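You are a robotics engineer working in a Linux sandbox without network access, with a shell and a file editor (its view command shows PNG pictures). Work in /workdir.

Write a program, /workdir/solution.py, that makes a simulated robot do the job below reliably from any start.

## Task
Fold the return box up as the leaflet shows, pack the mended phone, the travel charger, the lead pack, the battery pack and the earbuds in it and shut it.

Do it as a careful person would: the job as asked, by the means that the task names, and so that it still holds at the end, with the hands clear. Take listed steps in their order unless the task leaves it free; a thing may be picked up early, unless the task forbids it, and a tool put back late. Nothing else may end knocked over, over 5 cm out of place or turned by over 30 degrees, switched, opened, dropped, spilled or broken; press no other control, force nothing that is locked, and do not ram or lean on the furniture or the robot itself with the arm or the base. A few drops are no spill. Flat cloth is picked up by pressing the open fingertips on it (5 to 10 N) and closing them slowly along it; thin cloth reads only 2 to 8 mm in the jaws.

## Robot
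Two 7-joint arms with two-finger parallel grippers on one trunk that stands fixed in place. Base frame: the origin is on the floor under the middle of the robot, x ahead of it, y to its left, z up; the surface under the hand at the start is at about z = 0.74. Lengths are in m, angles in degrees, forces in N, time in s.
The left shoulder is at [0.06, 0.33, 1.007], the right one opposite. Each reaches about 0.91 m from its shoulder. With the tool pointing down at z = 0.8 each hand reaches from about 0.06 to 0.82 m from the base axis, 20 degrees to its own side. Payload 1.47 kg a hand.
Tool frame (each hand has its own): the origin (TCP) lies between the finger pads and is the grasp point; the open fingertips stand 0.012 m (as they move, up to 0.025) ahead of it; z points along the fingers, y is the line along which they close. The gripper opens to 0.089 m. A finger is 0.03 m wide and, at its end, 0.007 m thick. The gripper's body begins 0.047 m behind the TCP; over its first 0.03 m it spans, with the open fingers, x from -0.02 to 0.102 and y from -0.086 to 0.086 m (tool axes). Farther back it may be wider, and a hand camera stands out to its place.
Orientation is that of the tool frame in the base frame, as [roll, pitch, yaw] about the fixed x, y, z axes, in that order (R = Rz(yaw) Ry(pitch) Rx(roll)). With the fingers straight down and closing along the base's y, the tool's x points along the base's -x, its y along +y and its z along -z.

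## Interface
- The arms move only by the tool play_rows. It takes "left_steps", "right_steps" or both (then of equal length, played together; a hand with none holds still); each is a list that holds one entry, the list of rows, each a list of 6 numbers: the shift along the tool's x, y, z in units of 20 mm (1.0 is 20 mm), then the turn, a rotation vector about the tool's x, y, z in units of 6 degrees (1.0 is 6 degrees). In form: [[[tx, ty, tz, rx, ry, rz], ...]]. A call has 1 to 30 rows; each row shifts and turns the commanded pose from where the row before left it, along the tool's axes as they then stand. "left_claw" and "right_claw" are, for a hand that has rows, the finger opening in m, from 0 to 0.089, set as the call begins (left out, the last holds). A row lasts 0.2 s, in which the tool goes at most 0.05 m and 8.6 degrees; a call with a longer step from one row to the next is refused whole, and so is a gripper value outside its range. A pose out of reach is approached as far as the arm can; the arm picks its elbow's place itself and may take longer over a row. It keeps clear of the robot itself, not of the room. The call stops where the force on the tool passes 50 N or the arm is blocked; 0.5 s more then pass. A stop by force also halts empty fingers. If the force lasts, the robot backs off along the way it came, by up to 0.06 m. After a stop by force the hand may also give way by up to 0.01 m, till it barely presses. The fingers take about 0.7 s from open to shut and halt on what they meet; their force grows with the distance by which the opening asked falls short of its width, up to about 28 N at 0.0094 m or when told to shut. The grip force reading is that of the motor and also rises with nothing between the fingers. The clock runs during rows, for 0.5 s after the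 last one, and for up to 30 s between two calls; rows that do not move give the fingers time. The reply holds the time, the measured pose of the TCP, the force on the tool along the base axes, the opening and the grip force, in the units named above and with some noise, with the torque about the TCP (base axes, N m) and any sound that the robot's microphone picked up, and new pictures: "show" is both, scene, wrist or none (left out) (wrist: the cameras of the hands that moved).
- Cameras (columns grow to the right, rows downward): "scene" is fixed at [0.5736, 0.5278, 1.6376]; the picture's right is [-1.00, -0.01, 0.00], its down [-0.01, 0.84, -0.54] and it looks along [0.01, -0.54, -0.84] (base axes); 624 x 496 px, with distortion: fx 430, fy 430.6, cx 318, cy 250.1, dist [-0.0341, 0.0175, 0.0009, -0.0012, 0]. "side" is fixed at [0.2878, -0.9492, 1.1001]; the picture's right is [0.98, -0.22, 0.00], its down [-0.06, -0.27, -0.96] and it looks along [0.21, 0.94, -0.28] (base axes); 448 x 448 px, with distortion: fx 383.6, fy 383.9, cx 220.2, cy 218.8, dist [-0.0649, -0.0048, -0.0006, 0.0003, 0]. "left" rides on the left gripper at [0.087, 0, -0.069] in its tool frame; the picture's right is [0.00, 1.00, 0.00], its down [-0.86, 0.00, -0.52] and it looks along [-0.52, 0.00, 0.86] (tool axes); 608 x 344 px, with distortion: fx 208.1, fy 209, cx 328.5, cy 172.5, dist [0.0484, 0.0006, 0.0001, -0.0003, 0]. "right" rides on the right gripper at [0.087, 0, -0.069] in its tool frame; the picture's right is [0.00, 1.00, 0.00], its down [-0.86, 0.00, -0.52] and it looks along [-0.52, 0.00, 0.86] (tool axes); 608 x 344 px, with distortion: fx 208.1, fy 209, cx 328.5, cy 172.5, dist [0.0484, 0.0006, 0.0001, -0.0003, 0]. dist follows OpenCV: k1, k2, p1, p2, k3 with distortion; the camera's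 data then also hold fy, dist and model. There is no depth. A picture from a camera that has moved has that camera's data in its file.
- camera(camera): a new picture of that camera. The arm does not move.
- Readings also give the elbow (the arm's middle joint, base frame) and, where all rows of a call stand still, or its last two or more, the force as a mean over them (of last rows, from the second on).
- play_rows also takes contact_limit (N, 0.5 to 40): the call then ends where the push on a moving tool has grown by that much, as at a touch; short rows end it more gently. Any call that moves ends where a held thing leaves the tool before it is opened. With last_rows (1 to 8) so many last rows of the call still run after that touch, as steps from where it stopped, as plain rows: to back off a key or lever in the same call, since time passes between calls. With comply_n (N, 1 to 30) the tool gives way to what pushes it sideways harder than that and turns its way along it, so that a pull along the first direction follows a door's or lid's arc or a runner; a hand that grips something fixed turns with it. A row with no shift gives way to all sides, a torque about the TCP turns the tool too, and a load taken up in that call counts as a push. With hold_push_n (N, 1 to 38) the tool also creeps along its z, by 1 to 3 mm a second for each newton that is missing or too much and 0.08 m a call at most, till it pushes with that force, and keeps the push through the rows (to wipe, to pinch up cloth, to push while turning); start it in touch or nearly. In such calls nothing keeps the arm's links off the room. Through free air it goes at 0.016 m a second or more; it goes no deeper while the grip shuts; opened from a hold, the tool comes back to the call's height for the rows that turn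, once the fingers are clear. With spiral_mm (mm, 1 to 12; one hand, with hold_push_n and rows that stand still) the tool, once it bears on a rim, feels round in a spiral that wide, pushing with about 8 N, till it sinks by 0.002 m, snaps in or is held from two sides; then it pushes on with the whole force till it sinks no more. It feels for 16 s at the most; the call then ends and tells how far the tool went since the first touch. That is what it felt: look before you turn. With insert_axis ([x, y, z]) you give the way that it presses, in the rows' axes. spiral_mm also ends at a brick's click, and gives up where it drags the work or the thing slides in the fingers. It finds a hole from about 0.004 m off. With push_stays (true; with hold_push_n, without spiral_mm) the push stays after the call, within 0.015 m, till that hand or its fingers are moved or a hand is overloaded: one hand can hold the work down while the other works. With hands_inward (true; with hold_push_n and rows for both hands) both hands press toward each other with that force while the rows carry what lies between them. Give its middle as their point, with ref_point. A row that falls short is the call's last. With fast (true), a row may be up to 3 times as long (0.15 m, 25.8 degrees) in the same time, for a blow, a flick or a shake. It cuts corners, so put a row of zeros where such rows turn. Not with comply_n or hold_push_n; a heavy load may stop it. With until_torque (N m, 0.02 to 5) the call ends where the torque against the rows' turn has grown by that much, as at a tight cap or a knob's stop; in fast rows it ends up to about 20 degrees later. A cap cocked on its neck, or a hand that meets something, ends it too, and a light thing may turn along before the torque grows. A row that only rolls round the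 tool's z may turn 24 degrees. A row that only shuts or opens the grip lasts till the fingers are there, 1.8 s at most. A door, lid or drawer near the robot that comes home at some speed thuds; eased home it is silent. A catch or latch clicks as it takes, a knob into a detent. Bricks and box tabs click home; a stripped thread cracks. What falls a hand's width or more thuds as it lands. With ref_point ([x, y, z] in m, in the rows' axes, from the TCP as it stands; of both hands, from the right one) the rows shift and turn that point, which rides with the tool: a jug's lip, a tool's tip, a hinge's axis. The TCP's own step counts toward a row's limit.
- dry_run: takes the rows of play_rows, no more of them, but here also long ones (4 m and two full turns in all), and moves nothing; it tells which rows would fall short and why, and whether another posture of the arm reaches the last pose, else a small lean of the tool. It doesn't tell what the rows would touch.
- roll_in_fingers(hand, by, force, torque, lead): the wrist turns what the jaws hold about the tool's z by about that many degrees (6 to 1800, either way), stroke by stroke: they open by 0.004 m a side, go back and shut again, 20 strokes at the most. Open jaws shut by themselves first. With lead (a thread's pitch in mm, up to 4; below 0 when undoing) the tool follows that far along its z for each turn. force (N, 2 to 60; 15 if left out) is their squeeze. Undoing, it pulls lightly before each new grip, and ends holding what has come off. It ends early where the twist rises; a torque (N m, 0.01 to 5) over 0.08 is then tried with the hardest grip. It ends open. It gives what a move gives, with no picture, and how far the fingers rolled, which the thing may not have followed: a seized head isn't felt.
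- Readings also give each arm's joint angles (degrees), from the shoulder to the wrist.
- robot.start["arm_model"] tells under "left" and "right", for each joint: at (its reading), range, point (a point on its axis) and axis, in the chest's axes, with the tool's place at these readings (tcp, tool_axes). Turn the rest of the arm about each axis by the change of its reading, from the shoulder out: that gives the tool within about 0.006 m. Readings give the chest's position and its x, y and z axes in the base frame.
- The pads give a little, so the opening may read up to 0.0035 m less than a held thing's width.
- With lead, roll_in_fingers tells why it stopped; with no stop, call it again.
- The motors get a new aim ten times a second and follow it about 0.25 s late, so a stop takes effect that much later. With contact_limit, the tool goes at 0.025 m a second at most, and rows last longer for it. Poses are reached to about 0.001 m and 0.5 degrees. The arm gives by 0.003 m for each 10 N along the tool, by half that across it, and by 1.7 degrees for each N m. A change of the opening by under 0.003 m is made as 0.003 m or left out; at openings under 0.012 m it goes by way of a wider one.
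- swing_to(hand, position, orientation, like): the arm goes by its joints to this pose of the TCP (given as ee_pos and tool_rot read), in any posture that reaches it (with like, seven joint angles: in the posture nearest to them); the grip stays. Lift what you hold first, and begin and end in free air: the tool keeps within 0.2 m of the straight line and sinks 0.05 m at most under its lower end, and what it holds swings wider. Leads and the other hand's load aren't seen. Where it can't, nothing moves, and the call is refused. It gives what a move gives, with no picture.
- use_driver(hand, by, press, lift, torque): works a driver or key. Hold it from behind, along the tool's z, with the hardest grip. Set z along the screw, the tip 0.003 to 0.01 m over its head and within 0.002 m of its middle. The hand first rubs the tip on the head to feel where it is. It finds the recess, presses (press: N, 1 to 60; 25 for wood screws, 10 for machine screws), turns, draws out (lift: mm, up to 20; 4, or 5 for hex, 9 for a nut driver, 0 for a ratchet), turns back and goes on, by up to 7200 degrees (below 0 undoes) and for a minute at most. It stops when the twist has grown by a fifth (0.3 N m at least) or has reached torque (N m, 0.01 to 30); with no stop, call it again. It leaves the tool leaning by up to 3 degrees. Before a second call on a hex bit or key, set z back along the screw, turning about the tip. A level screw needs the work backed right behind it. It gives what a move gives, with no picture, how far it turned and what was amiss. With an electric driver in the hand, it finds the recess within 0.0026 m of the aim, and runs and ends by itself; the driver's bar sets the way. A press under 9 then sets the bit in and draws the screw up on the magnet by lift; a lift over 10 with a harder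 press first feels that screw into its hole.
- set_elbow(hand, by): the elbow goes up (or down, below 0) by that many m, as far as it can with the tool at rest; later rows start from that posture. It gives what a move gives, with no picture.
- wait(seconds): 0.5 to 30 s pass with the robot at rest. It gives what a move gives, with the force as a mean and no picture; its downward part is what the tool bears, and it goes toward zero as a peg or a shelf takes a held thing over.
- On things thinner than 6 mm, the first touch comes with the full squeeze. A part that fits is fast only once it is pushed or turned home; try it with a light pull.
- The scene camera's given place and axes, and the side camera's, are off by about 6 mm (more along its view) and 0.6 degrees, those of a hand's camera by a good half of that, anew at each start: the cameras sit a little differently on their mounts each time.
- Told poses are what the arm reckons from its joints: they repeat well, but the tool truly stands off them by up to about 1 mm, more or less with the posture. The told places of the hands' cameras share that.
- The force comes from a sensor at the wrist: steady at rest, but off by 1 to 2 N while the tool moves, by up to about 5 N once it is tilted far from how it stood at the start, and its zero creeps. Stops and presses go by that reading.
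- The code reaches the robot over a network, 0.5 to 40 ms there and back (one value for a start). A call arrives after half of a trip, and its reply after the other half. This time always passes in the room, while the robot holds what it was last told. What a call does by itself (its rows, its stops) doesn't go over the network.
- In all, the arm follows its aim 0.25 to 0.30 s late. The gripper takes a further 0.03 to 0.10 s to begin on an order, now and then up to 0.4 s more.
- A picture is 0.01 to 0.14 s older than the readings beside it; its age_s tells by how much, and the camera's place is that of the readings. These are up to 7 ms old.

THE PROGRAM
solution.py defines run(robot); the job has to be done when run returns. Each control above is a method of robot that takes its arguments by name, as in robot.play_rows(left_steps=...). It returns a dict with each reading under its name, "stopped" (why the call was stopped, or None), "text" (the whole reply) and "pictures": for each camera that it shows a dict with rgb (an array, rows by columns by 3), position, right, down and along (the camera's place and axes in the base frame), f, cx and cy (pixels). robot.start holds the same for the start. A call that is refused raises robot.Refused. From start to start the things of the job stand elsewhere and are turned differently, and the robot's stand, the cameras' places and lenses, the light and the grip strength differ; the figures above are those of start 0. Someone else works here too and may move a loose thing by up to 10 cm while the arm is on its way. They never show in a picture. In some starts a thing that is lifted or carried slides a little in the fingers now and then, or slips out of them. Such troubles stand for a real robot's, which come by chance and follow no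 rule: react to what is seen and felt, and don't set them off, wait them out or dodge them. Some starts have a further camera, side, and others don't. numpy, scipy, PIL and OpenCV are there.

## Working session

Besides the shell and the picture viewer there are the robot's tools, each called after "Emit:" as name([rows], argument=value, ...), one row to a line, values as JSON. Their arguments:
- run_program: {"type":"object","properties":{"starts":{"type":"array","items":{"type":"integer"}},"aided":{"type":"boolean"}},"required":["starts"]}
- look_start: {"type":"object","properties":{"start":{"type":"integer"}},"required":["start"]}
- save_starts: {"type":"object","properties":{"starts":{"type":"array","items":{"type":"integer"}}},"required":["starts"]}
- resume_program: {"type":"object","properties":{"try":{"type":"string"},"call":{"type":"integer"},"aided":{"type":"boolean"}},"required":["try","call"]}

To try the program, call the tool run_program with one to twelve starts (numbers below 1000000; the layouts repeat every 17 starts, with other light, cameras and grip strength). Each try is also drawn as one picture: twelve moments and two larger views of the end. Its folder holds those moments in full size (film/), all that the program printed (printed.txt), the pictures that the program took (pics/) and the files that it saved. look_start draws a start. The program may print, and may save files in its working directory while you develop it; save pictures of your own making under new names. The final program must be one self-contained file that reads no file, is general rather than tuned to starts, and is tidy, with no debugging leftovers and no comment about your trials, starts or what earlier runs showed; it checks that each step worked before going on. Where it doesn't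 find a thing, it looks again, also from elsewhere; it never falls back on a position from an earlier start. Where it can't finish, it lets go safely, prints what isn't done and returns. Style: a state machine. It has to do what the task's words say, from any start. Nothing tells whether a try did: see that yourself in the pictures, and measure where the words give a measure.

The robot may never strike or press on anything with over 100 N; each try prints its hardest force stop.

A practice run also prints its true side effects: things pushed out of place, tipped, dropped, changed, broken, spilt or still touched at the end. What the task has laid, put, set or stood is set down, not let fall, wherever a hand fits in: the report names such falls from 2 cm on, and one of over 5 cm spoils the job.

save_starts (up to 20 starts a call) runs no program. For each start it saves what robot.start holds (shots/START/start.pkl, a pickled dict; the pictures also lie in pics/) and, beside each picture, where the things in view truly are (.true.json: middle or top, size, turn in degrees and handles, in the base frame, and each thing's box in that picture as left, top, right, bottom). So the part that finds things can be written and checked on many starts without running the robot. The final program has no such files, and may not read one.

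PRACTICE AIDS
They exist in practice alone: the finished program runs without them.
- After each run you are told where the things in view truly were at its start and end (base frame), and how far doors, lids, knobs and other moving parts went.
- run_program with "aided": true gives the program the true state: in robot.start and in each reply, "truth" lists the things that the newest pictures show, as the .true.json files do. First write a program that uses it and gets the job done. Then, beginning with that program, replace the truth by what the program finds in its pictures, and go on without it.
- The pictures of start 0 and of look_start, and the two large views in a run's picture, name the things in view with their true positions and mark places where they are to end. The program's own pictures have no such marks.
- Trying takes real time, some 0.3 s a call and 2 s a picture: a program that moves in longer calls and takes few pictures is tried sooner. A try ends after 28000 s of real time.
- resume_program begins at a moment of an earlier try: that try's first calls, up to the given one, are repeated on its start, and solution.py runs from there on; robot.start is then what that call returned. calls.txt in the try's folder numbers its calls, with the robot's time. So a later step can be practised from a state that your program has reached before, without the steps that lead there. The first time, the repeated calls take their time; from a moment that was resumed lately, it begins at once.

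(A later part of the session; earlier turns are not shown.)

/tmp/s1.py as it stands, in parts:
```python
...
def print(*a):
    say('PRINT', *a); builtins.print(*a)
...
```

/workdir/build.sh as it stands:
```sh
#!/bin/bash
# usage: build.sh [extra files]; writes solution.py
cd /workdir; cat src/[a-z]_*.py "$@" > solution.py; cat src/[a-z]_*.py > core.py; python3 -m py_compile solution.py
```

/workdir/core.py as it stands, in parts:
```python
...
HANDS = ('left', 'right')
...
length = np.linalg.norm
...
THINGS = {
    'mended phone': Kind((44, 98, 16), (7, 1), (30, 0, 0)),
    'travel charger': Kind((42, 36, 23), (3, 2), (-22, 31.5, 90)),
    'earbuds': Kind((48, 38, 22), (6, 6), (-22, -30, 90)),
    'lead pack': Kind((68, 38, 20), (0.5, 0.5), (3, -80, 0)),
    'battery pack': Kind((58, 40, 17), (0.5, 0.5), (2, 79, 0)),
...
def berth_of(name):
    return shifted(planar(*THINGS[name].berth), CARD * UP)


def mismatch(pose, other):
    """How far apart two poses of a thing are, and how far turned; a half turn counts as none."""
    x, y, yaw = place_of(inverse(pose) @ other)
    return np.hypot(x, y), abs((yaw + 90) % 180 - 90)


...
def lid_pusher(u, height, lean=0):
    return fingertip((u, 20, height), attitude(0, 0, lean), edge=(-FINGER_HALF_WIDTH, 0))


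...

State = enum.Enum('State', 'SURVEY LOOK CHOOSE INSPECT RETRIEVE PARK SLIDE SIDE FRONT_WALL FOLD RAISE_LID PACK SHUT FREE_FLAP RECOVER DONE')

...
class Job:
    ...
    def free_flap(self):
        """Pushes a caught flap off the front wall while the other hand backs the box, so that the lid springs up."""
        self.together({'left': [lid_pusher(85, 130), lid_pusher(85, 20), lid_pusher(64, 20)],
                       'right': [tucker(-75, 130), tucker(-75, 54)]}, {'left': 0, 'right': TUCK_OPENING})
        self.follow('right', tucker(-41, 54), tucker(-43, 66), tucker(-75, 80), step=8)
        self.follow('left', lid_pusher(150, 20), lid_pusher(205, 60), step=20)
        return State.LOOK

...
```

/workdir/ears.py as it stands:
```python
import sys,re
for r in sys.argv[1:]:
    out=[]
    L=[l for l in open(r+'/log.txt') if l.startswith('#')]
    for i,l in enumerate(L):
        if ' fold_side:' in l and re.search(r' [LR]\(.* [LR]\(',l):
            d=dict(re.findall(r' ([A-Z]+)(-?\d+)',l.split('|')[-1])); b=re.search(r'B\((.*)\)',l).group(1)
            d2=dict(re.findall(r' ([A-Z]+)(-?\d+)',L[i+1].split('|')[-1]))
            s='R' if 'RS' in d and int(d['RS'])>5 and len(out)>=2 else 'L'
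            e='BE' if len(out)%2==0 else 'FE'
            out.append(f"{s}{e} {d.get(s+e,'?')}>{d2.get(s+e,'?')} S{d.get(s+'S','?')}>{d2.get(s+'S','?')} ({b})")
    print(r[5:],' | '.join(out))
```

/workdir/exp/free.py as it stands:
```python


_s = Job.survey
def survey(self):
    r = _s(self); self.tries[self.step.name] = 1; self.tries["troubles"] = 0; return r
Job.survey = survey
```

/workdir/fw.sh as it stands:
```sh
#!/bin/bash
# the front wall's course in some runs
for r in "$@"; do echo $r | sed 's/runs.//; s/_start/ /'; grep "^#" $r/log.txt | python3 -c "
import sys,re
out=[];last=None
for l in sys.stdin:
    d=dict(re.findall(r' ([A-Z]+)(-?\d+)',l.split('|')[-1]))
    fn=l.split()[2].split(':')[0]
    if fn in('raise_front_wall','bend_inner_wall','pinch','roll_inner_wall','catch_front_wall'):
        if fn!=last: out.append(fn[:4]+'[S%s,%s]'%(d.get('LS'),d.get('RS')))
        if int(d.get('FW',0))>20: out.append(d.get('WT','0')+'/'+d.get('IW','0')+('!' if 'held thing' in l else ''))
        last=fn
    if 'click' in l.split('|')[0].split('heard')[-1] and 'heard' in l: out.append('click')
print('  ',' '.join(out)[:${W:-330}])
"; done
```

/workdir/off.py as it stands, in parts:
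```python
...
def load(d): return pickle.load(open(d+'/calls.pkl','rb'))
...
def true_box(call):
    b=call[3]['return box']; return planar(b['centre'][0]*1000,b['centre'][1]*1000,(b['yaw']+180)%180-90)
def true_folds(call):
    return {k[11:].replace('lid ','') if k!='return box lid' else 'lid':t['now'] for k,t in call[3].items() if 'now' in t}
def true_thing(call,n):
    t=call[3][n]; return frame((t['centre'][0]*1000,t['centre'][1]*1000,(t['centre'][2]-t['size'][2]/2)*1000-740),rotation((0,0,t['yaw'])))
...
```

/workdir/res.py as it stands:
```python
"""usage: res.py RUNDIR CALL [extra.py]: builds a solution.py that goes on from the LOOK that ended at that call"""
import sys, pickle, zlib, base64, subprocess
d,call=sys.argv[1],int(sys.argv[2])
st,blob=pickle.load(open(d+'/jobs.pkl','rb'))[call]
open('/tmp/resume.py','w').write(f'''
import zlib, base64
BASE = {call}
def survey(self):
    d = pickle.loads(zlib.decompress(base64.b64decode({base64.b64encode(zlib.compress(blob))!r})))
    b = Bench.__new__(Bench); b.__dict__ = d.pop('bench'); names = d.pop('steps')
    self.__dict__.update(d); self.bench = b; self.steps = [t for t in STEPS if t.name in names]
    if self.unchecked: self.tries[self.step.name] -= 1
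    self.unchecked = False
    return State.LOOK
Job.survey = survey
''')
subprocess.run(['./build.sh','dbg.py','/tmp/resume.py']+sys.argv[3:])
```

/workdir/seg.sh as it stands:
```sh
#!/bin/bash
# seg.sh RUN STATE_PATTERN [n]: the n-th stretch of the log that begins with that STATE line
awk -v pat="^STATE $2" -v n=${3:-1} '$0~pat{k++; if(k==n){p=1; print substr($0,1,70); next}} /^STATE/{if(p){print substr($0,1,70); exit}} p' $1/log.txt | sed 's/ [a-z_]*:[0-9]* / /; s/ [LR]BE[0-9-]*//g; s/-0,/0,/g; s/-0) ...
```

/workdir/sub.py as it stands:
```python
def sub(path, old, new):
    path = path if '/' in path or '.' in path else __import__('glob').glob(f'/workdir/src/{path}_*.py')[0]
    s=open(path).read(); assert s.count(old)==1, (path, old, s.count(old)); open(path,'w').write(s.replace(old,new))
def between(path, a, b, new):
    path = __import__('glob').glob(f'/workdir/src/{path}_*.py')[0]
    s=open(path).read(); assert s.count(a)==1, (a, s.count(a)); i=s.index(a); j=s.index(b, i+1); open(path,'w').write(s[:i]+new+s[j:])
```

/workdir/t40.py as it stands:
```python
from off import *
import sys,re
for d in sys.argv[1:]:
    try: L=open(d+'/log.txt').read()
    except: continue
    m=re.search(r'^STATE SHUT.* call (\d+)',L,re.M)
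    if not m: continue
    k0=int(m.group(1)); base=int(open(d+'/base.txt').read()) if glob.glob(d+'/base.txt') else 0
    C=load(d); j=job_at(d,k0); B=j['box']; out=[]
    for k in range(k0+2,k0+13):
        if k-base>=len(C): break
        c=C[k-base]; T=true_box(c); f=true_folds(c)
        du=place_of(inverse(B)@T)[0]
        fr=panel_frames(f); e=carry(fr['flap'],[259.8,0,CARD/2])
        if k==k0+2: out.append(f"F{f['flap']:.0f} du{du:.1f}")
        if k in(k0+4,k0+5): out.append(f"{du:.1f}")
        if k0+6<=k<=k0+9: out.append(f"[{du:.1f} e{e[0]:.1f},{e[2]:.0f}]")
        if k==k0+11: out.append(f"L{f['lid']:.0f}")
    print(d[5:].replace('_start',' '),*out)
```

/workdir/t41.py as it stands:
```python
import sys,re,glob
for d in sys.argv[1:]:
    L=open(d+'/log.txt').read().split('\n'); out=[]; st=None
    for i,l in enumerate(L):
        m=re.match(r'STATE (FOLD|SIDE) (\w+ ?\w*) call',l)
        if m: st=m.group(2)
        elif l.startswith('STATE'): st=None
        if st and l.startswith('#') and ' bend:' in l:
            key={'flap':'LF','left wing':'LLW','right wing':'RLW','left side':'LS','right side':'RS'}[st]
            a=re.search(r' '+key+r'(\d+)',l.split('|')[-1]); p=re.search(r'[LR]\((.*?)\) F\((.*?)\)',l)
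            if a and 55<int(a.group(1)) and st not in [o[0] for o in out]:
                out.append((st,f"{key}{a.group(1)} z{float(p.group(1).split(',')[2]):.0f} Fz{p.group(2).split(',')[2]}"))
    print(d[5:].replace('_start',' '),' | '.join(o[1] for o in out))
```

```bash
cd /workdir && cat > g.sh <<'E'
#!/bin/bash
sed 's/ [LR]LW[0-9]*//g; s/ [LR]FE[0-9]*//g; s/ [LR]S[0-9]*//g; s/ FW[0-9]*//g; s/ WT[0-9]*//; s/ IW[0-9]*//' | grep -v things | cut -c1-${W:-130}
E
chmod +x g.sh; W=200 ./seg.sh runs/068_start125 "SHUT" 1 | ./g.sh | sed -n 5,18p; python3 t40.py runs/068_start125; cat >> /tmp/x.py <<'E'
E
printf '\n\n_s = Job.survey\ndef survey(self):\n    r = _s(self); self.tries[self.step.name] = 1; self.tries["troubles"] = 0; return r\nJob.survey = survey\n' > exp/free.py; python3 res.py runs/067_start125 361 exp/free.py
```

```text
#329 603s L(34,21,77.2) F(1,-1,4) | LF40 L57 BW90 B(444,20,16)
#330 605s R(-101,0,78.3) F(0,0,0) w70.0 | LF40 L58 BW90 B(444,20,16)
#331 607s R(-64,0,54.0) F(-4,0,0) w70.0 | LF100 L57 BW89 B(444,20,16)
#332 608s L(36,21,77.1) F(4,1,10) R(-64,0,51.9) F(-5,-1,-2) w70.0 | LF101 L58 BW89 B(444,20,16)
#333 609s L(34,21,73.0) F(4,2,11) R(-64,0,51.4) F(-4,0,-3) w70.0 | LF105 L62 BW90 B(444,19,16)
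#334 610s L(31,21,66.0) F(3,2,10) R(-65,0,52.0) F(-3,0,-2) w70.0 | LF104 L70 BW90 B(445,19,16)
#335 611s R(-80,0,85.4) F(0,0,0) w70.0 | LF99 L74 BW90 B(444,19,17)
#336 612s L(27,21,56.8) F(1,-1,3) | LF96 L83 BW90 B(443,19,17)
#337 613s R(-53,0,57.4) F(1,0,2) w70.3 | LF92 L87 BW89 B(443,19,17)
#338 615s R(-53,0,49.6) F(-1,-2,11) w70.7 | LF87 L93 BW87 B(443,19,17)
#339 616s L(14,21,100.6) F(1,1,0) | LF87 L93 BW87 B(443,19,17)
#340 624s L(14,21,100.3) F(1,1,1) R(-54,0,49.6) F(-1,-2,12) w71.1 | LF87 L93 BW87 B(443,19,17)
#341 625s L(15,22,144.5) F(2,2,1) R(-56,-1,124.1) F(-1,-2,-1) w69.6 stopped in row 3 (right hand): the held thing left the tool; t
#342 626s L(14,21,164.2) F(0,1,0) R(-54,0,170.8) F(1,-1,0) w69.6 | LF87 L93 BW87 B(443,19,17)
068 125 F43 du0.5 -1.5 -1.5 [-1.5 e-46.1,77] [-1.5 e-46.2,75] [-1.7 e-46.4,65] [-0.8 e-48.6,48] L83
```

Emit:
resume_program(try="067_start125", call=361, aided=true)

```text
start 125: the program ran to its end; ended at 735 s after 41 calls; force stops 0; side effects: none; picture: runs/069_start125/film.png
truly, at the start (base frame, m): return box middle [0.506, -0.004, 0.741], turned -81.0 degrees; mended phone middle [0.641, 0.231, 0.748], turned 93.0 degrees; return box inside top [0.508, -0.004, 0.743], turned -81.0 degrees; travel charger middle [0.473, 0.28, 0.751], turned -98.0 degrees; lead pack middle [0.447, -0.226, 0.75], turned 107.0 degrees; battery pack middle [0.618, -0.249, 0.748], turned -139.0 degrees; earbuds middle [0.469, -0.313, 0.751], turned -166.0 degrees; return box left back ear middle [0.567, 0.143, 0.741], turned to 0.0 degrees (shut 90.0, open 0.0); return box left lid wing middle [0.651, 0.146, 0.741], turned to 0.0 degrees (shut 90.0, open 0.0); return box left side middle [0.484, 0.129, 0.741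], turned to 0.0 degrees (shut 90.0, open 0.0); power bank sleeve middle [0.63, 0.425, 0.781], turned -90.0 degrees; power bank lid middle [0.54, 0.425, 0.751], turned -90.0 degrees; return box lid middle [0.669, 0.023, 0.741], turned to -0.0 degrees (shut 90.0, open 0.0); return box back wall middle [0.59, 0.01, 0.741], turned to -0.0 degrees (shut 90.0, open 0.0); return box left front ear middle [0.398, 0.115, 0.741], turned to -0.0 degrees (shut 90.0, open 0.0); return box lid flap middle [0.744, 0.035, 0.741], turned to 0.0 degrees (shut 90.0, open 0.0)
truly, at the end (base frame, m): return box middle [0.405, 0.002, 0.741], turned -68.0 degrees; mended phone middle [0.435, 0.014, 0.751], turned 23.0 degrees; return box inside top [0.406, 0.003, 0.743], turned -68.0 degrees; battery pack middle [0.377, 0.077, 0.751], turned -157.0 degrees; shallow cell frame middle [0.453, 0.425, 0.746], turned -90.0 degrees; return box left lid wing middle [0.368, 0.103, 0.771], turned to 89.6 degrees (shut 90.0, open 0.0); return box left side middle [0.362, 0.105, 0.765], turned to 89.5 degrees (shut 90.0, open 0.0); return box left back ear middle [0.426, 0.103, 0.765], turned to 89.4 degrees (shut 90.0, open 0.0); power bank lid middle [0.54, 0.425, 0.751], turned -90.0 degrees; return box right side middle [0.447, -0.101, 0.765], turned to 89.6 degrees (shut 90.0, open 0.0); return box right lid wing middle [0.449, -0.095, 0.771], turned to 91.1 degrees (shut 90.0, open 0.0); power bank sleeve middle [0.63, 0.425, 0.781], turned -90.0 degrees; return box right back ear middle [0.491, -0.055, 0.765], turned to 89.4 degrees (shut 90.0, open 0.0); return box wall top middle [0.35, -0.02, 0.788], turned to 90.6 degrees (shut 90.0, open 0.0); return box lid middle [0.411, 0.005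, 0.788], turned to 93.0 degrees (shut 90.0, open 0.0); return box back wall middle [0.463, 0.026, 0.765], turned to 87.3 degrees (shut 90.0, open 0.0)
truly, parts that move: return box left back ear turns from 90 (shut) to 0 (open) degrees: 0 at the start, 0 to 90 on the way, 89.4 at the end; return box left lid wing turns from 90 (shut) to 0 (open) degrees: 0 at the start, 0 to 89.9 on the way, 89.6 at the end; return box left side turns from 90 (shut) to 0 (open) degrees: 0 at the start, 0 to 89.6 on the way, 89.5 at the end; return box lid turns from 90 (shut) to 0 (open) degrees: -0 at the start, -0 to 93 on the way, 93 at the end; return box back wall turns from 90 (shut) to 0 (open) degrees: -0 at the start, -0 to 90.5 on the way, 87.3 at the end; return box left front ear turns from 90 (shut) to 0 (open) degrees: -0 at the start, -0 to -0 on the way, -0 at the end; return box lid flap turns from 90 (shut) to 0 (open) degrees: 0 at the start, 0 to 100.2 on the way, 86.5 at the end; return box right lid wing turns from 90 (shut) to 0 (open) degrees: 93.8 at the start, 91.1 to 93.8 on the way, 91.1 at the end
FREE_FLAP (shutting the lid): the arm was held up: out of reach
```

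```bash
cd /workdir && sed -n '/^STATE SHUT/,$p' runs/069_start125/log.txt | sed 's/ [a-z_]*:[0-9]* / /' | W=170 ./g.sh | head -50
```

```text
STATE SHUT shutting the lid call 365 656s [421.3  12.8  19. ]   [[-28, -37, 59, 142, 23, 46, 33], [27, -5, 3, 132, -7, 33, 16]]
#366 664s L(79,20,20.1) F(1,-0,0) R(-90,-1,54.3) F(0,-0,0) w70.0 | LBE88 RBE88 L46 LF53 BW70 B(407,4,21)
#367 665s R(-77,-1,54.7) F(-2,-1,1) w70.0 right hand out of reach, approached as far as the arm can: row 3 (row 3: the arm would meet the other arm; short by 0.007 m and 
PRINT FREE_FLAP (shutting the lid): the arm was held out of reach
#368 667s L(78,21,170.1) F(-0,-0,0) | L44 LF52 BW49 B(404,3,22)
#369 668s R(-77,-1,57.1) F(0,-0,0) w78.0 | L44 LF52 BW49 B(404,3,22)
#370 670s R(-76,-1,178.7) F(0,-0,0) w78.0 | LBE86 L44 LF52 BW49 B(404,3,22)
#371 671s L(78,21,169.8) F(-0,-0,0) R(-76,-1,178.2) F(0,-0,0) w78.0 | LBE86 L44 LF52 BW49 B(404,3,22)
#372 676s L(49,120,189.1) F(-0,-0,0) R(51,-119,189.4) F(0,-0,0) | LBE86 RBE86 L44 LF52 BW49 B(404,3,22)
  locate shutting the lid err [19.7  2.6 -3. ] {'lid': (84, 44), 'flap': (87, 52), 'back wall': (78, 49)} FAILED
#375 682s L(73,279,220.6) F(-0,-0,0) R(-123,-288,220.0) F(0,-0,0) | LBE86 L44 LF52 B(404,3,22)
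#378 684s L(134,119,209.7) F(-0,-0,0) R(25,-203,209.2) F(-0,0,0) | LBE86 RBE86 L44 LF52 BW49 B(404,3,22)
  locate shutting the lid err [ 0.2  0.  -0.1] {'flap': (27, 52)} 
STATE SHUT shutting the lid call 380 684s [404.1   3.1  21.9]   [[-24, -27, 50, 150, 16, 16, 14], [1, -19, 20, 149, -23, 18, 43]]
#381 694s L(220,20,175.3) F(-0,0,0) R(-90,0,114.3) F(0,-1,1) w70.0 | L44 LF52 B(404,3,22)
#382 695s L(209,21,70.0) F(-0,-0,0) R(-77,0,34.4) F(-0,-0,0) w70.0 | L44 LF52 BW49 B(404,3,22)
#383 697s L(75,22,133.4) F(0,0,-0) | L47 LF52 BW59 B(404,3,22)
#384 699s L(34,20,75.9) F(1,-1,2) | LBE89 L66 LF52 BW86 B(404,3,22)
#385 700s R(-100,-0,78.2) F(0,-0,0) w70.0 | LBE89 L66 LF52 BW86 B(404,3,22)
#386 703s R(-62,-0,53.8) F(-4,-1,-0) w70.3 | LBE89 L67 LF97 BW83 B(404,3,22)
#387 704s L(35,20,74.7) F(3,2,10) R(-62,-1,51.1) F(-4,-1,-3) w70.0 | LBE89 L68 LF97 BW84 B(404,2,22)
#388 704s L(34,19,70.2) F(4,2,9) R(-62,-1,50.9) F(-4,-1,-3) w70.0 | LBE89 L72 LF100 BW85 B(405,2,22)
#389 706s L(31,19,63.8) F(3,0,6) R(-64,-0,52.0) F(-4,-1,-1) w70.0 | LBE89 L79 LF96 BW86 B(405,2,22)
#390 706s R(-81,0,84.9) F(0,-0,0) w70.0 | LBE89 L80 LF93 BW86 B(404,2,22)
#391 707s L(28,19,57.1) F(1,-1,4) | LBE89 L86 LF91 BW87 B(404,2,22)
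#392 708s R(-53,-0,56.7) F(1,-0,2) w70.3 | LBE89 L90 LF89 BW87 B(404,2,22)
#393 710s R(-54,-1,49.6) F(-2,-2,12) w69.6 | LBE89 L93 LF87 BW87 B(404,2,22)
#394 712s L(16,21,99.4) F(3,0,-2) | LBE89 L93 LF87 BW87 B(404,2,22)
#395 720s L(17,21,99.7) F(3,1,-2) R(-54,-0,49.8) F(-3,-2,12) w69.3 | LBE89 L93 LF86 BW87 B(405,2,22)
#396 721s L(16,19,126.2) F(1,0,2) R(-55,-3,84.3) F(-1,-1,3) w71.1 stopped in row 2 (right hand): the held thing left the tool; the commanded pose is now the measured one 
#397 722s L(14,21,163.7) F(2,2,0) R(-56,-1,168.5) F(-2,-2,0) w71.1 | LBE89 L93 LF86 BW87 B(405,2,22)
#398 728s L(49,119,191.1) F(-0,-0,0) R(51,-120,189.5) F(0,-0,0) | LBE89 RBE89 L93 BW87 B(405,2,22)
#401 732s L(51,120,190.0) F(-0,-0,0) R(51,-119,189.5) F(0,-0,0) | LBE89 RBE89 L93 BW87 B(405,2,22)
  locate shutting the lid err [-0.9  1.6  0.3] {} 
STATE DONE [] call 401 732s [403.6   3.2  22.3]   [[47, -21, -8, 143, -27, 51, 78], [29, -7, 1, 134, -4, 34, 11]]
#402 735s L(110,276,219.0) F(0,-0,0) R(-119,-279,219.7) F(-0,-0,1) | LBE89 RBE89 B(405,2,22)
```

```bash
cd /workdir && python3 - <<'E'
from sub import *
sub('h', "[lid_pusher(85, 130), lid_pusher(85, 20), lid_pusher(64, 20)]", "[lid_pusher(85, 130, 25), lid_pusher(85, 20, 25), lid_pusher(64, 20, 25)]")
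E
./build.sh dbg.py
```

```text
(no output)
```

Emit:
run_program(starts=[126,128,133,134,135,142], aided=true)

```text
start 126: the program ran to its end; ended at 597 s after 325 calls; force stops 0; side effects: none; picture: runs/070_start126/film.png
truly, at the start (base frame, m): return box middle [0.498, 0.029, 0.741], turned -71.0 degrees; mended phone middle [0.498, 0.342, 0.748], turned -1.0 degrees; return box inside top [0.499, 0.03, 0.743], turned -71.0 degrees; travel charger middle [0.575, 0.285, 0.751], turned -83.0 degrees; lead pack middle [0.411, -0.248, 0.75], turned 18.0 degrees; battery pack middle [0.499, -0.206, 0.748], turned 160.0 degrees; earbuds middle [0.599, -0.152, 0.751], turned -2.0 degrees; return box right front ear middle [0.46, -0.127, 0.741], turned to -0.0 degrees (shut 90.0, open 0.0); return box left side middle [0.453, 0.157, 0.741], turned to 0.0 degrees (shut 90.0, open 0.0); return box left front ear middle [0.371, 0.128, 0.741], turned to -0.0 degrees (shut 90.0, open 0.0); return box right side middle [0.542, -0.098, 0.741], turned to 0.0 degrees (shut 90.0, open 0.0); return box left back ear middle [0.534, 0.184, 0.741], turned to 0.0 degrees (shut 90.0, open 0.0); return box inner wall middle [0.367, -0.016, 0.741], turned to -0.0 degrees (shut 90.0, open 0.0); return box wall top middle [0.392, -0.008, 0.741], turned to -0.0 degrees (shut 90.0, open 0.0); return box front wall middle [0.417, 0.001, 0.741], turned to -0.0 degrees (shut 90.0, open 0.0); return box left lid wing middle [0.616, 0.202, 0.741], turned to 0.0 degrees (shut 90.0, open 0.0)
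truly, at the end (base frame, m): return box middle [0.433, 0.082, 0.741], turned -82.0 degrees; mended phone middle [0.465, 0.088, 0.751], turned 9.0 degrees; return box inside top [0.435, 0.083, 0.743], turned -82.0 degrees; travel charger middle [0.409, 0.112, 0.754], turned -82.0 degrees; lead pack middle [0.448, 0.005, 0.753], turned 8.0 degrees; battery pack middle [0.425, 0.159, 0.751], turned 8.0 degrees; earbuds middle [0.416, 0.048, 0.754], turned 98.0 degrees; return box left lid wing middle [0.423, 0.189, 0.771], turned to 90.5 degrees (shut 90.0, open 0.0); return box left side middle [0.418, 0.193, 0.765], turned to 89.3 degrees (shut 90.0, open 0.0); return box left front ear middle [0.364, 0.156, 0.765], turned to 89.6 degrees (shut 90.0, open 0.0); return box left back ear middle [0.479, 0.175, 0.765], turned to 89.4 degrees (shut 90.0, open 0.0); return box lid middle [0.44, 0.083, 0.788], turned to 92.8 degrees (shut 90.0, open 0.0); return box wall top middle [0.375, 0.074, 0.788], turned to 90.8 degrees (shut 90.0, open 0.0); return box lid flap middle [0.383, 0.075, 0.769], turned to 86.8 degrees (shut 90.0, open 0.0); return box inner wall middle [0.379, 0.075, 0.765], turned to 88.3 degrees (shut 90.0, open 0.0); return box front wall middle [0.372, 0.074, 0.765], turned to 89.4 degrees (shut 90.0, open 0.0)
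truly, parts that move: return box right front ear turns from 90 (shut) to 0 (open) degrees: -0 at the start, -47.8 to 153.2 on the way, 89.6 at the end; return box left side turns from 90 (shut) to 0 (open) degrees: 0 at the start, 0 to 150.9 on the way, 89.3 at the end; return box left front ear turns from 90 (shut) to 0 (open) degrees: -0 at the start, -45.7 to 153.9 on the way, 89.6 at the end; return box right side turns from 90 (shut) to 0 (open) degrees: 0 at the start, 0 to 151.5 on the way, 89.8 at the end; return box left back ear turns from 90 (shut) to 0 (open) degrees: 0 at the start, -45.6 to 144.5 on the way, 89.4 at the end; return box inner wall turns from 90 (shut) to 0 (open) degrees: -0 at the start, -1.7 to 108.6 on the way, 88.3 at the end; return box wall top turns from 90 (shut) to 0 (open) degrees: -0 at the start, -1.4 to 98.5 on the way, 90.8 at the end; return box front wall turns from 90 (shut) to 0 (open) degrees: -0 at the start, -0.1 to 90.7 on the way, 89.4 at the end

start 128: the program ran to its end; ended at 705 s after 383 calls; force stops 0; side effects: none; picture: runs/070_start128/film.png
truly, at the start (base frame, m): return box middle [0.444, -0.004, 0.741], turned -65.0 degrees; mended phone middle [0.42, 0.29, 0.748], turned -161.0 degrees; return box inside top [0.446, -0.003, 0.743], turned -65.0 degrees; travel charger middle [0.582, 0.245, 0.751], turned -179.0 degrees; lead pack middle [0.342, -0.342, 0.75], turned -113.0 degrees; battery pack middle [0.36, -0.237, 0.748], turned -23.0 degrees; earbuds middle [0.48, -0.288, 0.751], turned 113.0 degrees; return box right front ear middle [0.423, -0.163, 0.741], turned to -0.0 degrees (shut 90.0, open 0.0); return box left back ear middle [0.463, 0.154, 0.741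], turned to 0.0 degrees (shut 90.0, open 0.0); return box left side middle [0.386, 0.118, 0.741], turned to 0.0 degrees (shut 90.0, open 0.0); return box right side middle [0.502, -0.126, 0.741], turned to 0.0 degrees (shut 90.0, open 0.0); return box left lid wing middle [0.542, 0.181, 0.741], turned to 0.0 degrees (shut 90.0, open 0.0); return box left front ear middle [0.307, 0.08, 0.741], turned to -0.0 degrees (shut 90.0, open 0.0); return box leaflet middle [0.665, -0.395, 0.873], turned -94.0 degrees; return box back wall middle [0.521, 0.033, 0.741], turned to -0.0 degrees (shut 90.0, open 0.0); return box right back ear middle [0.579, -0.089, 0.741], turned to 0.0 degrees (shut 90.0, open 0.0)
truly, at the end (base frame, m): return box middle [0.397, 0.019, 0.741], turned -86.0 degrees; mended phone middle [0.426, 0.017, 0.751], turned -176.0 degrees; return box inside top [0.398, 0.019, 0.743], turned -86.0 degrees; travel charger middle [0.376, 0.049, 0.754], turned -86.0 degrees; lead pack middle [0.405, -0.063, 0.753], turned -176.0 degrees; battery pack middle [0.392, 0.094, 0.751], turned -176.0 degrees; earbuds middle [0.377, -0.014, 0.754], turned 94.0 degrees; power bank lid middle [0.44, 0.425, 0.751], turned -90.0 degrees; power bank sleeve middle [0.53, 0.425, 0.781], turned -90.0 degrees; shallow cell frame middle [0.353, 0.425, 0.746], turned -90.0 degrees; return box left lid wing middle [0.394, 0.126, 0.771], turned to 90.5 degrees (shut 90.0, open 0.0); return box left side middle [0.389, 0.13, 0.765], turned to 89.6 degrees (shut 90.0, open 0.0); return box left back ear middle [0.449, 0.107, 0.765], turned to 89.4 degrees (shut 90.0, open 0.0); return box right side middle [0.404, -0.093, 0.765], turned to 89.3 degrees (shut 90.0, open 0.0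); return box right lid wing middle [0.408, -0.087, 0.771], turned to 93.4 degrees (shut 90.0, open 0.0); return box left front ear middle [0.333, 0.097, 0.765], turned to 89.6 degrees (shut 90.0, open 0.0)
truly, parts that move: return box right front ear turns from 90 (shut) to 0 (open) degrees: -0 at the start, -49.1 to 149.1 on the way, 89.6 at the end; return box left back ear turns from 90 (shut) to 0 (open) degrees: 0 at the start, -38 to 146.1 on the way, 89.4 at the end; return box left side turns from 90 (shut) to 0 (open) degrees: 0 at the start, 0 to 149 on the way, 89.6 at the end; return box right side turns from 90 (shut) to 0 (open) degrees: 0 at the start, 0 to 151.8 on the way, 89.3 at the end; return box left lid wing turns from 90 (shut) to 0 (open) degrees: 0 at the start, 0 to 159.8 on the way, 90.5 at the end; return box left front ear turns from 90 (shut) to 0 (open) degrees: -0 at the start, -38.1 to 154.4 on the way, 89.6 at the end; return box back wall turns from 90 (shut) to 0 (open) degrees: -0 at the start, -0.4 to 90.5 on the way, 87.3 at the end; return box right back ear turns from 90 (shut) to 0 (open) degrees: 0 at the start, -49.1 to 143.7 on the way, 89.4 at the end

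start 133: the program ran to its end; ended at 647 s after 347 calls; force stops 0; side effects: none; picture: runs/070_start133/film.png
truly, at the start (base frame, m): return box middle [0.473, -0.032, 0.741], turned -57.0 degrees; mended phone middle [0.35, 0.234, 0.748], turned 178.0 degrees; return box inside top [0.475, -0.031, 0.743], turned -57.0 degrees; travel charger middle [0.424, 0.195, 0.751], turned 39.0 degrees; lead pack middle [0.348, -0.247, 0.75], turned -68.0 degrees; battery pack middle [0.441, -0.399, 0.748], turned 143.0 degrees; earbuds middle [0.474, -0.264, 0.751], turned 84.0 degrees; return box left back ear middle [0.471, 0.128, 0.741], turned to 0.0 degrees (shut 90.0, open 0.0); return box left side middle [0.399, 0.082, 0.741], turned to 0.0 degrees (shut 90.0, open 0.0); return box left lid wing middle [0.546, 0.164, 0.741], turned to 0.0 degrees (shut 90.0, open 0.0); return box left front ear middle [0.326, 0.034, 0.741], turned to -0.0 degrees (shut 90.0, open 0.0); return box back wall middle [0.545, 0.015, 0.741], turned to -0.0 degrees (shut 90.0, open 0.0); return box lid middle [0.612, 0.058, 0.741], turned to -0.0 degrees (shut 90.0, open 0.0); return box right front ear middle [0.474, -0.193, 0.741], turned to -0.0 degrees (shut 90.0, open 0.0); return box front wall middle [0.402, -0.078, 0.741], turned to -0.0 degrees (shut 90.0, open 0.0); return box inner wall middle [0.357, -0.107, 0.741], turned to -0.0 degrees (shut 90.0, open 0.0)
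truly, at the end (base frame, m): return box middle [0.401, 0.019, 0.741], turned -86.0 degrees; mended phone middle [0.432, 0.022, 0.751], turned -176.0 degrees; return box inside top [0.403, 0.019, 0.743], turned -86.0 degrees; travel charger middle [0.376, 0.047, 0.754], turned 94.0 degrees; lead pack middle [0.411, -0.062, 0.753], turned -176.0 degrees; battery pack middle [0.398, 0.096, 0.751], turned 4.0 degrees; earbuds middle [0.381, -0.015, 0.754], turned 95.0 degrees; power bank lid middle [0.44, 0.425, 0.751], turned -90.0 degrees; power bank sleeve middle [0.53, 0.425, 0.781], turned -90.0 degrees; shallow cell frame middle [0.353, 0.425, 0.746], turned -90.0 degrees; return box left lid wing middle [0.398, 0.126, 0.771], turned to 90.5 degrees (shut 90.0, open 0.0); return box left side middle [0.393, 0.13, 0.765], turned to 89.3 degrees (shut 90.0, open 0.0); return box left back ear middle [0.453, 0.108, 0.765], turned to 89.4 degrees (shut 90.0, open 0.0); return box right lid wing middle [0.413, -0.087, 0.771], turned to 92.0 degrees (shut 90.0, open 0.0); return box right side middle [0.409, -0.093, 0.765], turned to 89.3 degrees (shut 90.0, open 0.0); return box left front ear middle [0.337, 0.097, 0.765], turned to 89.6 degrees (shut 90.0, open 0.0)
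truly, parts that move: return box left back ear turns from 90 (shut) to 0 (open) degrees: 0 at the start, -45.4 to 143.8 on the way, 89.4 at the end; return box left side turns from 90 (shut) to 0 (open) degrees: 0 at the start, 0 to 150.8 on the way, 89.3 at the end; return box left lid wing turns from 90 (shut) to 0 (open) degrees: 0 at the start, 0 to 155.8 on the way, 90.5 at the end; return box left front ear turns from 90 (shut) to 0 (open) degrees: -0 at the start, -45.5 to 153.8 on the way, 89.6 at the end; return box back wall turns from 90 (shut) to 0 (open) degrees: -0 at the start, -0.4 to 90.5 on the way, 87.3 at the end; return box lid turns from 90 (shut) to 0 (open) degrees: -0 at the start, -0 to 92.8 on the way, 92.8 at the end; return box right front ear turns from 90 (shut) to 0 (open) degrees: -0 at the start, -52.3 to 153.7 on the way, 89.6 at the end; return box front wall turns from 90 (shut) to 0 (open) degrees: -0 at the start, -0.1 to 90.6 on the way, 89.4 at the end

start 134: the program ran to its end; ended at 624 s after 337 calls; force stops 0; side effects: none; picture: runs/070_start134/film.png
truly, at the start (base frame, m): return box middle [0.513, 0.022, 0.741], turned -104.0 degrees; mended phone middle [0.46, 0.274, 0.748], turned 76.0 degrees; return box inside top [0.515, 0.021, 0.743], turned -104.0 degrees; travel charger middle [0.59, 0.218, 0.751], turned 82.0 degrees; lead pack middle [0.48, -0.278, 0.75], turned -96.0 degrees; battery pack middle [0.609, -0.32, 0.748], turned -118.0 degrees; earbuds middle [0.558, -0.21, 0.751], turned 178.0 degrees; return box left front ear middle [0.462, 0.174, 0.741], turned to -0.0 degrees (shut 90.0, open 0.0); return box front wall middle [0.431, 0.043, 0.741], turned to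 -0.0 degrees (shut 90.0, open 0.0); return box wall top middle [0.405, 0.05, 0.741], turned to -0.0 degrees (shut 90.0, open 0.0); return box inner wall middle [0.379, 0.056, 0.741], turned to -0.0 degrees (shut 90.0, open 0.0); return box left side middle [0.547, 0.153, 0.741], turned to 0.0 degrees (shut 90.0, open 0.0); return box left back ear middle [0.629, 0.131, 0.741], turned to 0.0 degrees (shut 90.0, open 0.0); return box back wall middle [0.596, 0.0, 0.741], turned to -0.0 degrees (shut 90.0, open 0.0); return box right side middle [0.48, -0.109, 0.741], turned to 0.0 degrees (shut 90.0, open 0.0); return box right front ear middle [0.395, -0.087, 0.741], turned to -0.0 degrees (shut 90.0, open 0.0)
truly, at the end (base frame, m): return box middle [0.445, 0.04, 0.741], turned -74.0 degrees; mended phone middle [0.474, 0.049, 0.751], turned 16.0 degrees; return box inside top [0.447, 0.04, 0.743], turned -74.0 degrees; travel charger middle [0.416, 0.066, 0.754], turned 106.0 degrees; lead pack middle [0.471, -0.039, 0.753], turned -164.0 degrees; battery pack middle [0.427, 0.117, 0.751], turned -165.0 degrees; earbuds middle [0.435, 0.006, 0.754], turned 105.0 degrees; return box left lid wing middle [0.421, 0.144, 0.771], turned to 89.8 degrees (shut 90.0, open 0.0); return box left side middle [0.415, 0.147, 0.765], turned to 89.2 degrees (shut 90.0, open 0.0); shallow cell frame middle [0.453, 0.425, 0.746], turned -90.0 degrees; return box left back ear middle [0.479, 0.138, 0.765], turned to 89.4 degrees (shut 90.0, open 0.0); return box left front ear middle [0.367, 0.103, 0.765], turned to 89.6 degrees (shut 90.0, open 0.0); power bank lid middle [0.54, 0.425, 0.751], turned -90.0 degrees; return box right side middle [0.476, -0.068, 0.765], turned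 to 89.2 degrees (shut 90.0, open 0.0); return box lid middle [0.452, 0.042, 0.788], turned to 92.8 degrees (shut 90.0, open 0.0); return box right front ear middle [0.412, -0.056, 0.765], turned to 89.6 degrees (shut 90.0, open 0.0)
truly, parts that move: return box left front ear turns from 90 (shut) to 0 (open) degrees: -0 at the start, -50.7 to 145.6 on the way, 89.6 at the end; return box front wall turns from 90 (shut) to 0 (open) degrees: -0 at the start, -0.5 to 90.7 on the way, 89.4 at the end; return box wall top turns from 90 (shut) to 0 (open) degrees: -0 at the start, -0.8 to 98.4 on the way, 90.6 at the end; return box inner wall turns from 90 (shut) to 0 (open) degrees: -0 at the start, -0.4 to 108.7 on the way, 88.5 at the end; return box left side turns from 90 (shut) to 0 (open) degrees: 0 at the start, 0 to 152.3 on the way, 89.2 at the end; return box left back ear turns from 90 (shut) to 0 (open) degrees: 0 at the start, -50.7 to 144.2 on the way, 89.4 at the end; return box back wall turns from 90 (shut) to 0 (open) degrees: -0 at the start, -0.3 to 90.5 on the way, 87.3 at the end; return box right side turns from 90 (shut) to 0 (open) degrees: 0 at the start, 0 to 151.5 on the way, 89.2 at the end

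start 135: the program ran to its end; ended at 652 s after 349 calls; force stops 0; side effects: none; picture: runs/070_start135/film.png
truly, at the start (base frame, m): return box middle [0.528, -0.033, 0.741], turned -101.0 degrees; mended phone middle [0.442, 0.215, 0.748], turned -63.0 degrees; return box inside top [0.53, -0.034, 0.743], turned -101.0 degrees; travel charger middle [0.588, 0.227, 0.751], turned -91.0 degrees; lead pack middle [0.438, -0.404, 0.75], turned -4.0 degrees; battery pack middle [0.392, -0.317, 0.748], turned 5.0 degrees; earbuds middle [0.534, -0.307, 0.751], turned -161.0 degrees; return box left front ear middle [0.469, 0.116, 0.741], turned to -0.0 degrees (shut 90.0, open 0.0); return box left side middle [0.555, 0.099, 0.741], turned to 0.0 degrees (shut 90.0, open 0.0); return box front wall middle [0.445, -0.017, 0.741], turned to -0.0 degrees (shut 90.0, open 0.0); return box wall top middle [0.418, -0.012, 0.741], turned to -0.0 degrees (shut 90.0, open 0.0); return box inner wall middle [0.392, -0.006, 0.741], turned to -0.0 degrees (shut 90.0, open 0.0); return box left back ear middle [0.638, 0.082, 0.741], turned to 0.0 degrees (shut 90.0, open 0.0); return box back wall middle [0.612, -0.05, 0.741], turned to -0.0 degrees (shut 90.0, open 0.0); return box right front ear middle [0.416, -0.149, 0.741], turned to -0.0 degrees (shut 90.0, open 0.0); return box left lid wing middle [0.717, 0.056, 0.741], turned to 0.0 degrees (shut 90.0, open 0.0)
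truly, at the end (base frame, m): return box middle [0.425, 0.0, 0.741], turned -73.0 degrees; mended phone middle [0.453, 0.008, 0.751], turned -163.0 degrees; return box inside top [0.427, 0.0, 0.743], turned -73.0 degrees; travel charger middle [0.394, 0.024, 0.754], turned -73.0 degrees; lead pack middle [0.451, -0.075, 0.753], turned 17.0 degrees; battery pack middle [0.404, 0.077, 0.751], turned 17.0 degrees; earbuds middle [0.412, -0.036, 0.754], turned -73.0 degrees; shallow cell frame middle [0.403, 0.375, 0.746], turned -90.0 degrees; power bank lid middle [0.49, 0.375, 0.751], turned -90.0 degrees; power bank sleeve middle [0.58, 0.375, 0.781], turned -90.0 degrees; return box left lid wing middle [0.399, 0.103, 0.771], turned to 90.2 degrees (shut 90.0, open 0.0); return box left side middle [0.393, 0.107, 0.765], turned to 89.2 degrees (shut 90.0, open 0.0); return box right side middle [0.457, -0.108, 0.765], turned to 89.4 degrees (shut 90.0, open 0.0); return box right lid wing middle [0.46, -0.1, 0.771], turned to 95.2 degrees (shut 90.0, open 0.0); return box right front ear middle [0.393, -0.096, 0.765], turned to 89.6 degrees (shut 90.0, open 0.0); return box left back ear middle [0.457, 0.098, 0.765], turned to 89.4 degrees (shut 90.0, open 0.0)
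truly, parts that move: return box left front ear turns from 90 (shut) to 0 (open) degrees: -0 at the start, -53.7 to 148.6 on the way, 89.6 at the end; return box left side turns from 90 (shut) to 0 (open) degrees: 0 at the start, 0 to 153.1 on the way, 89.2 at the end; return box front wall turns from 90 (shut) to 0 (open) degrees: -0 at the start, -0.1 to 90.9 on the way, 89.4 at the end; return box wall top turns from 90 (shut) to 0 (open) degrees: -0 at the start, -0 to 98.5 on the way, 89.2 at the end; return box inner wall turns from 90 (shut) to 0 (open) degrees: -0 at the start, -0 to 109.3 on the way, 89.9 at the end; return box left back ear turns from 90 (shut) to 0 (open) degrees: 0 at the start, -53.6 to 140.6 on the way, 89.4 at the end; return box back wall turns from 90 (shut) to 0 (open) degrees: -0 at the start, -0.3 to 90.5 on the way, 87.3 at the end; return box right front ear turns from 90 (shut) to 0 (open) degrees: -0 at the start, -46.1 to 153.2 on the way, 89.6 at the end
PACK (packing): the load left the fingers

start 142: the program ran to its end; ended at 597 s after 326 calls; force stops 0; side effects: none; picture: runs/070_start142/film.png
truly, at the start (base frame, m): return box middle [0.506, -0.004, 0.741], turned -81.0 degrees; mended phone middle [0.641, 0.231, 0.748], turned 93.0 degrees; return box inside top [0.508, -0.004, 0.743], turned -81.0 degrees; travel charger middle [0.473, 0.28, 0.751], turned -98.0 degrees; lead pack middle [0.447, -0.226, 0.75], turned 107.0 degrees; battery pack middle [0.618, -0.249, 0.748], turned -139.0 degrees; earbuds middle [0.469, -0.313, 0.751], turned -166.0 degrees; return box left side middle [0.484, 0.129, 0.741], turned to 0.0 degrees (shut 90.0, open 0.0); return box left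 front ear middle [0.398, 0.115, 0.741], turned to -0.0 degrees (shut 90.0, open 0.0); return box right front ear middle [0.442, -0.151, 0.741], turned to -0.0 degrees (shut 90.0, open 0.0); return box left back ear middle [0.567, 0.143, 0.741], turned to 0.0 degrees (shut 90.0, open 0.0); return box front wall middle [0.422, -0.018, 0.741], turned to -0.0 degrees (shut 90.0, open 0.0); return box right side middle [0.528, -0.137, 0.741], turned to 0.0 degrees (shut 90.0, open 0.0); return box wall top middle [0.395, -0.022, 0.741], turned to -0.0 degrees (shut 90.0, open 0.0); return box inner wall middle [0.369, -0.026, 0.741], turned to -0.0 degrees (shut 90.0, open 0.0); return box back wall middle [0.59, 0.01, 0.741], turned to -0.0 degrees (shut 90.0, open 0.0)
truly, at the end (base frame, m): return box middle [0.446, 0.037, 0.741], turned -73.0 degrees; mended phone middle [0.476, 0.045, 0.751], turned 17.0 degrees; return box inside top [0.447, 0.037, 0.743], turned -73.0 degrees; travel charger middle [0.415, 0.061, 0.754], turned -73.0 degrees; lead pack middle [0.473, -0.039, 0.753], turned 17.0 degrees; battery pack middle [0.426, 0.112, 0.751], turned -163.0 degrees; earbuds middle [0.433, 0.002, 0.754], turned 107.0 degrees; return box left lid wing middle [0.419, 0.14, 0.771], turned to 89.9 degrees (shut 90.0, open 0.0); return box left side middle [0.413, 0.144, 0.765], turned to 89.2 degrees (shut 90.0, open 0.0); shallow cell frame middle [0.453, 0.425, 0.746], turned -90.0 degrees; return box left back ear middle [0.477, 0.135, 0.765], turned to 89.4 degrees (shut 90.0, open 0.0); return box left front ear middle [0.366, 0.099, 0.765], turned to 89.6 degrees (shut 90.0, open 0.0); power bank lid middle [0.54, 0.425, 0.751], turned -90.0 degrees; return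 box right front ear middle [0.414, -0.059, 0.765], turned to 89.6 degrees (shut 90.0, open 0.0); return box right side middle [0.478, -0.07, 0.765], turned to 89.2 degrees (shut 90.0, open 0.0); return box right lid wing middle [0.481, -0.063, 0.771], turned to 95.3 degrees (shut 90.0, open 0.0)
truly, parts that move: return box left side turns from 90 (shut) to 0 (open) degrees: 0 at the start, 0 to 153.2 on the way, 89.2 at the end; return box left front ear turns from 90 (shut) to 0 (open) degrees: -0 at the start, -54.1 to 150.4 on the way, 89.6 at the end; return box right front ear turns from 90 (shut) to 0 (open) degrees: -0 at the start, -59.8 to 148.9 on the way, 89.6 at the end; return box left back ear turns from 90 (shut) to 0 (open) degrees: 0 at the start, -54 to 143 on the way, 89.4 at the end; return box front wall turns from 90 (shut) to 0 (open) degrees: -0 at the start, -0.1 to 90.7 on the way, 89.4 at the end; return box right side turns from 90 (shut) to 0 (open) degrees: 0 at the start, 0 to 154.9 on the way, 89.2 at the end; return box wall top turns from 90 (shut) to 0 (open) degrees: -0 at the start, -0 to 98.5 on the way, 90.3 at the end; return box inner wall turns from 90 (shut) to 0 (open) degrees: -0 at the start, -0 to 109.3 on the way, 88.8 at the end
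```

```bash
cd /workdir && cat > sm.py <<'E'
from off import *
import sys,re,collections
for d in sys.argv[1:]:
    L=open(d+'/log.txt').read(); C=load(d); c=C[-1]; f=true_folds(c); B=true_box(c)
    th=max(mismatch(B@berth_of(n),true_thing(c,n))[0] for n in THINGS)
    S=collections.Counter(re.findall(r'^STATE (\w+) (.*?) call',L,re.M))
    rep=[f"{k[0]}:{k[1]}x{v}" for k,v in S.items() if (v>1 and k[0] not in('PACK','INSPECT','PARK')) or (k[0]=='PACK' and v>5) or k[0]=='RETRIEVE']
    errs=[np.array(m.split(),float) for m in re.findall(r'^  (?:locate|track) .*?err \[(.*?)\]',L,re.M)]
    Fm=max(length(cc[2][h+'_force']) for cc in C for h in HANDS)
    print(d[5:].replace('_start',' '),f"{c[2]['clock']:.0f}s BW{f['back wall']:.0f} L{f['lid']:.0f} F{f['flap']:.0f} FW{f['front wall']:.0f} berth{th:.0f} err{max(length(e[:2]) for e in errs):.1f} Fmax{Fm:.0f} parks{sum(v for k,v in S.items() if k[0]=='PARK')} slides{sum(v for k,v in S.items() if k[0]=='SLIDE')}",*rep,*[p[:70] for p in re.findall(r'^PRINT (.*)',L,re.M)], 'FAILEDx%d'%L.count('FAILED') if 'FAILED' in L else '', 'TRACEBACK' if 'Traceback' in L else '')
E
python3 sm.py runs/065_* runs/070_*; python3 t40.py runs/070_*; python3 t41.py runs/070_*; python3 ears.py runs/065_* runs/070_* | sed 's/ ([-0-9,]*)//g'; ./fw.sh runs/070_*
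```

```text
065 119 628s BW87 L93 F87 FW89 berth1 err2.2 Fmax35 parks1 slides1  
065 120 674s BW87 L93 F86 FW89 berth2 err2.2 Fmax34 parks2 slides1  
065 121 695s BW87 L93 F87 FW89 berth2 err2.6 Fmax35 parks3 slides2  
065 123 700s BW87 L92 F86 FW89 berth2 err3.6 Fmax35 parks1 slides2 PACK:packingx6 PACK (packing): the load left the fingers  
065 124 710s BW87 L93 F87 FW89 berth2 err3.9 Fmax35 parks3 slides2  
065 125 760s BW85 L76 F90 FW89 berth4 err6.4 Fmax34 parks2 slides1 SHUT:shutting the lidx4 SHUT (shutting the lid): the arm was held up: stopped in row 3 (right  Not done: shutting the lid  
070 126 597s BW87 L93 F87 FW89 berth3 err2.8 Fmax36 parks1 slides1  
070 128 705s BW87 L93 F87 FW89 berth4 err3.7 Fmax35 parks0 slides2 PACK:packingx6  
070 133 647s BW87 L93 F87 FW89 berth3 err2.0 Fmax36 parks0 slides2  
070 134 624s BW87 L93 F87 FW89 berth3 err5.2 Fmax35 parks1 slides2  
070 135 652s BW87 L93 F87 FW89 berth1 err2.7 Fmax35 parks1 slides1 PACK:packingx6 PACK (packing): the load left the fingers  
070 142 597s BW87 L93 F87 FW89 berth2 err3.0 Fmax35 parks1 slides1  
070 126 F50 du1.1 -0.0 -0.0 [-0.0 e-45.0,73] [-0.0 e-44.7,70] [-0.0 e-43.6,55] [-0.0 e-46.0,44] L82
070 128 F56 du0.1 -1.0 -1.0 [-0.9 e-44.8,79] [-1.0 e-45.3,78] [-1.0 e-45.0,66] [-1.0 e-46.1,49] L81
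070 133 F50 du0.8 0.8 0.8 [0.8 e-45.4,74] [0.8 e-44.9,72] [0.8 e-44.7,58] [0.8 e-47.2,46] L82
070 134 F56 du1.5 1.2 1.2 [1.5 e-44.2,66] [1.5 e-44.3,63] [1.5 e-44.0,51] [1.5 e-46.8,42] L84
070 135 F51 du0.6 -0.4 -0.4 [-0.4 e-45.3,70] [0.6 e-45.5,68] [0.6 e-45.6,56] [0.3 e-47.6,44] L83
070 142 F51 du0.3 0.3 0.3 [0.3 e-44.8,71] [0.3 e-45.3,69] [0.3 e-45.2,56] [0.3 e-47.1,44] L84
070 126 LS81 z36 Fz-1 | RS80 z37 Fz-0 | LLW83 z28 Fz-1 | RLW78 z27 Fz1 | LF73 z33 Fz4
070 128 LS78 z37 Fz-1 | RS83 z36 Fz-1 | LLW85 z26 Fz-1 | RLW79 z28 Fz0 | LF88 z30 Fz1
070 133 LS80 z36 Fz-1 | RS82 z37 Fz-1 | LLW82 z28 Fz-0 | RLW77 z29 Fz0 | LF73 z33 Fz3
070 134 LS85 z37 Fz-1 | RS80 z36 Fz-0 | LLW82 z29 Fz0 | RLW81 z28 Fz1 | LF89 z31 Fz1
070 135 LS85 z36 Fz-1 | RS80 z37 Fz-0 | LLW80 z26 Fz0 | RLW80 z28 Fz1 | LF75 z33 Fz5
070 142 LS83 z36 Fz-1 | RS86 z36 Fz-0 | LLW79 z28 Fz0 | RLW82 z28 Fz0 | LF77 z32 Fz4
065_start119 LBE 143>82 S88>85 | LFE 153>88 S86>84 | RBE 143>82 S86>86 | RFE 149>86 S87>85
065_start120 LBE 143>83 S87>85 | LFE 149>86 S89>86 | RBE 144>83 S86>84 | RFE 151>87 S86>84
065_start121 LBE 142>82 S89>87 | LFE 149>86 S88>86 | RBE 140>81 S84>83 | RFE 148>86 S86>83
065_start123 LBE 142>82 S88>86 | LFE 150>86 S87>86 | RBE 139>80 S89>88 | RFE 149>86 S88>86
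065_start124 LBE 141>81 S86>85 | LFE 148>85 S87>84 | RBE 145>83 S86>85 | RFE 152>88 S85>84
065_start125 LBE 144>83 S86>85 | LFE 150>86 S88>85 | RBE 146>84 S86>85 | RFE 149>86 S87>85
070_start126 LBE 143>81 S84>83 | LFE 153>88 S85>84 | RBE 146>84 S84>82 | RFE 153>88 S86>84
070_start128 LBE 146>84 S83>82 | LFE 154>88 S83>82 | RBE 144>83 S86>84 | RFE 148>86 S85>84
070_start133 LBE 144>83 S83>83 | LFE 154>89 S85>83 | RBE 144>82 S86>85 | RFE 153>88 S87>85
070_start134 LBE 144>83 S86>86 | LFE 145>84 S88>85 | RBE 145>83 S84>84 | RFE 151>87 S86>85
070_start135 LBE 140>80 S87>85 | LFE 149>86 S87>85 | RBE 145>83 S85>83 | RFE 153>88 S85>84
070_start142 LBE 143>82 S87>86 | LFE 150>87 S87>85 | RBE 140>81 S86>86 | RFE 148>85 S88>87
070 126
   rais[SNone,84] 38/22 bend[S90,88] 77/26 78/24 63/18 65/18 pinc[S89,88] 63/17 74/20 88/23 98/28 98/36 98/46 98/55 97/62 85/79 75/96 roll[S90,90] 72/109 click
070 128
   rais[SNone,84] 40/18 bend[S89,88] 79/22 80/20 63/14 66/15 pinc[S89,88] 65/14 76/17 90/19 98/25 98/35 98/45 98/53 96/62 83/82 73/100 roll[S90,90] 71/109 click
070 133
   rais[SNone,85] 37/22 bend[S90,88] 78/26 79/24 62/17 65/18 pinc[S90,88] 63/17 74/20 88/22 98/26 98/36 98/45 98/53 97/62 86/78 76/94 roll[S90,90] 71/110 click
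070 134
   rais[SNone,85] 38/25 bend[S88,87] 76/26 78/24 62/18 63/17 pinc[S88,88] 62/16 74/20 88/22 98/26 98/37 98/45 98/55 96/63 82/85 72/100 roll[S90,90] 72/109 click
070 135
   rais[SNone,84] 33/19 bend[S86,86] 67/28 70/28 58/19 61/20 pinc[S87,87] 58/19 68/22 83/25 97/25 98/34 98/42 98/51 97/62 93/68 82/84 roll[S90,90] 71/109 click
070 142
   rais[SNone,87] 40/16 bend[S88,88] 79/20 80/20 64/14 65/13 pinc[S88,88] 64/13 75/16 90/18 98/24 98/34 98/43 98/52 97/61 89/74 77/92 roll[S90,90] 71/109 click
```

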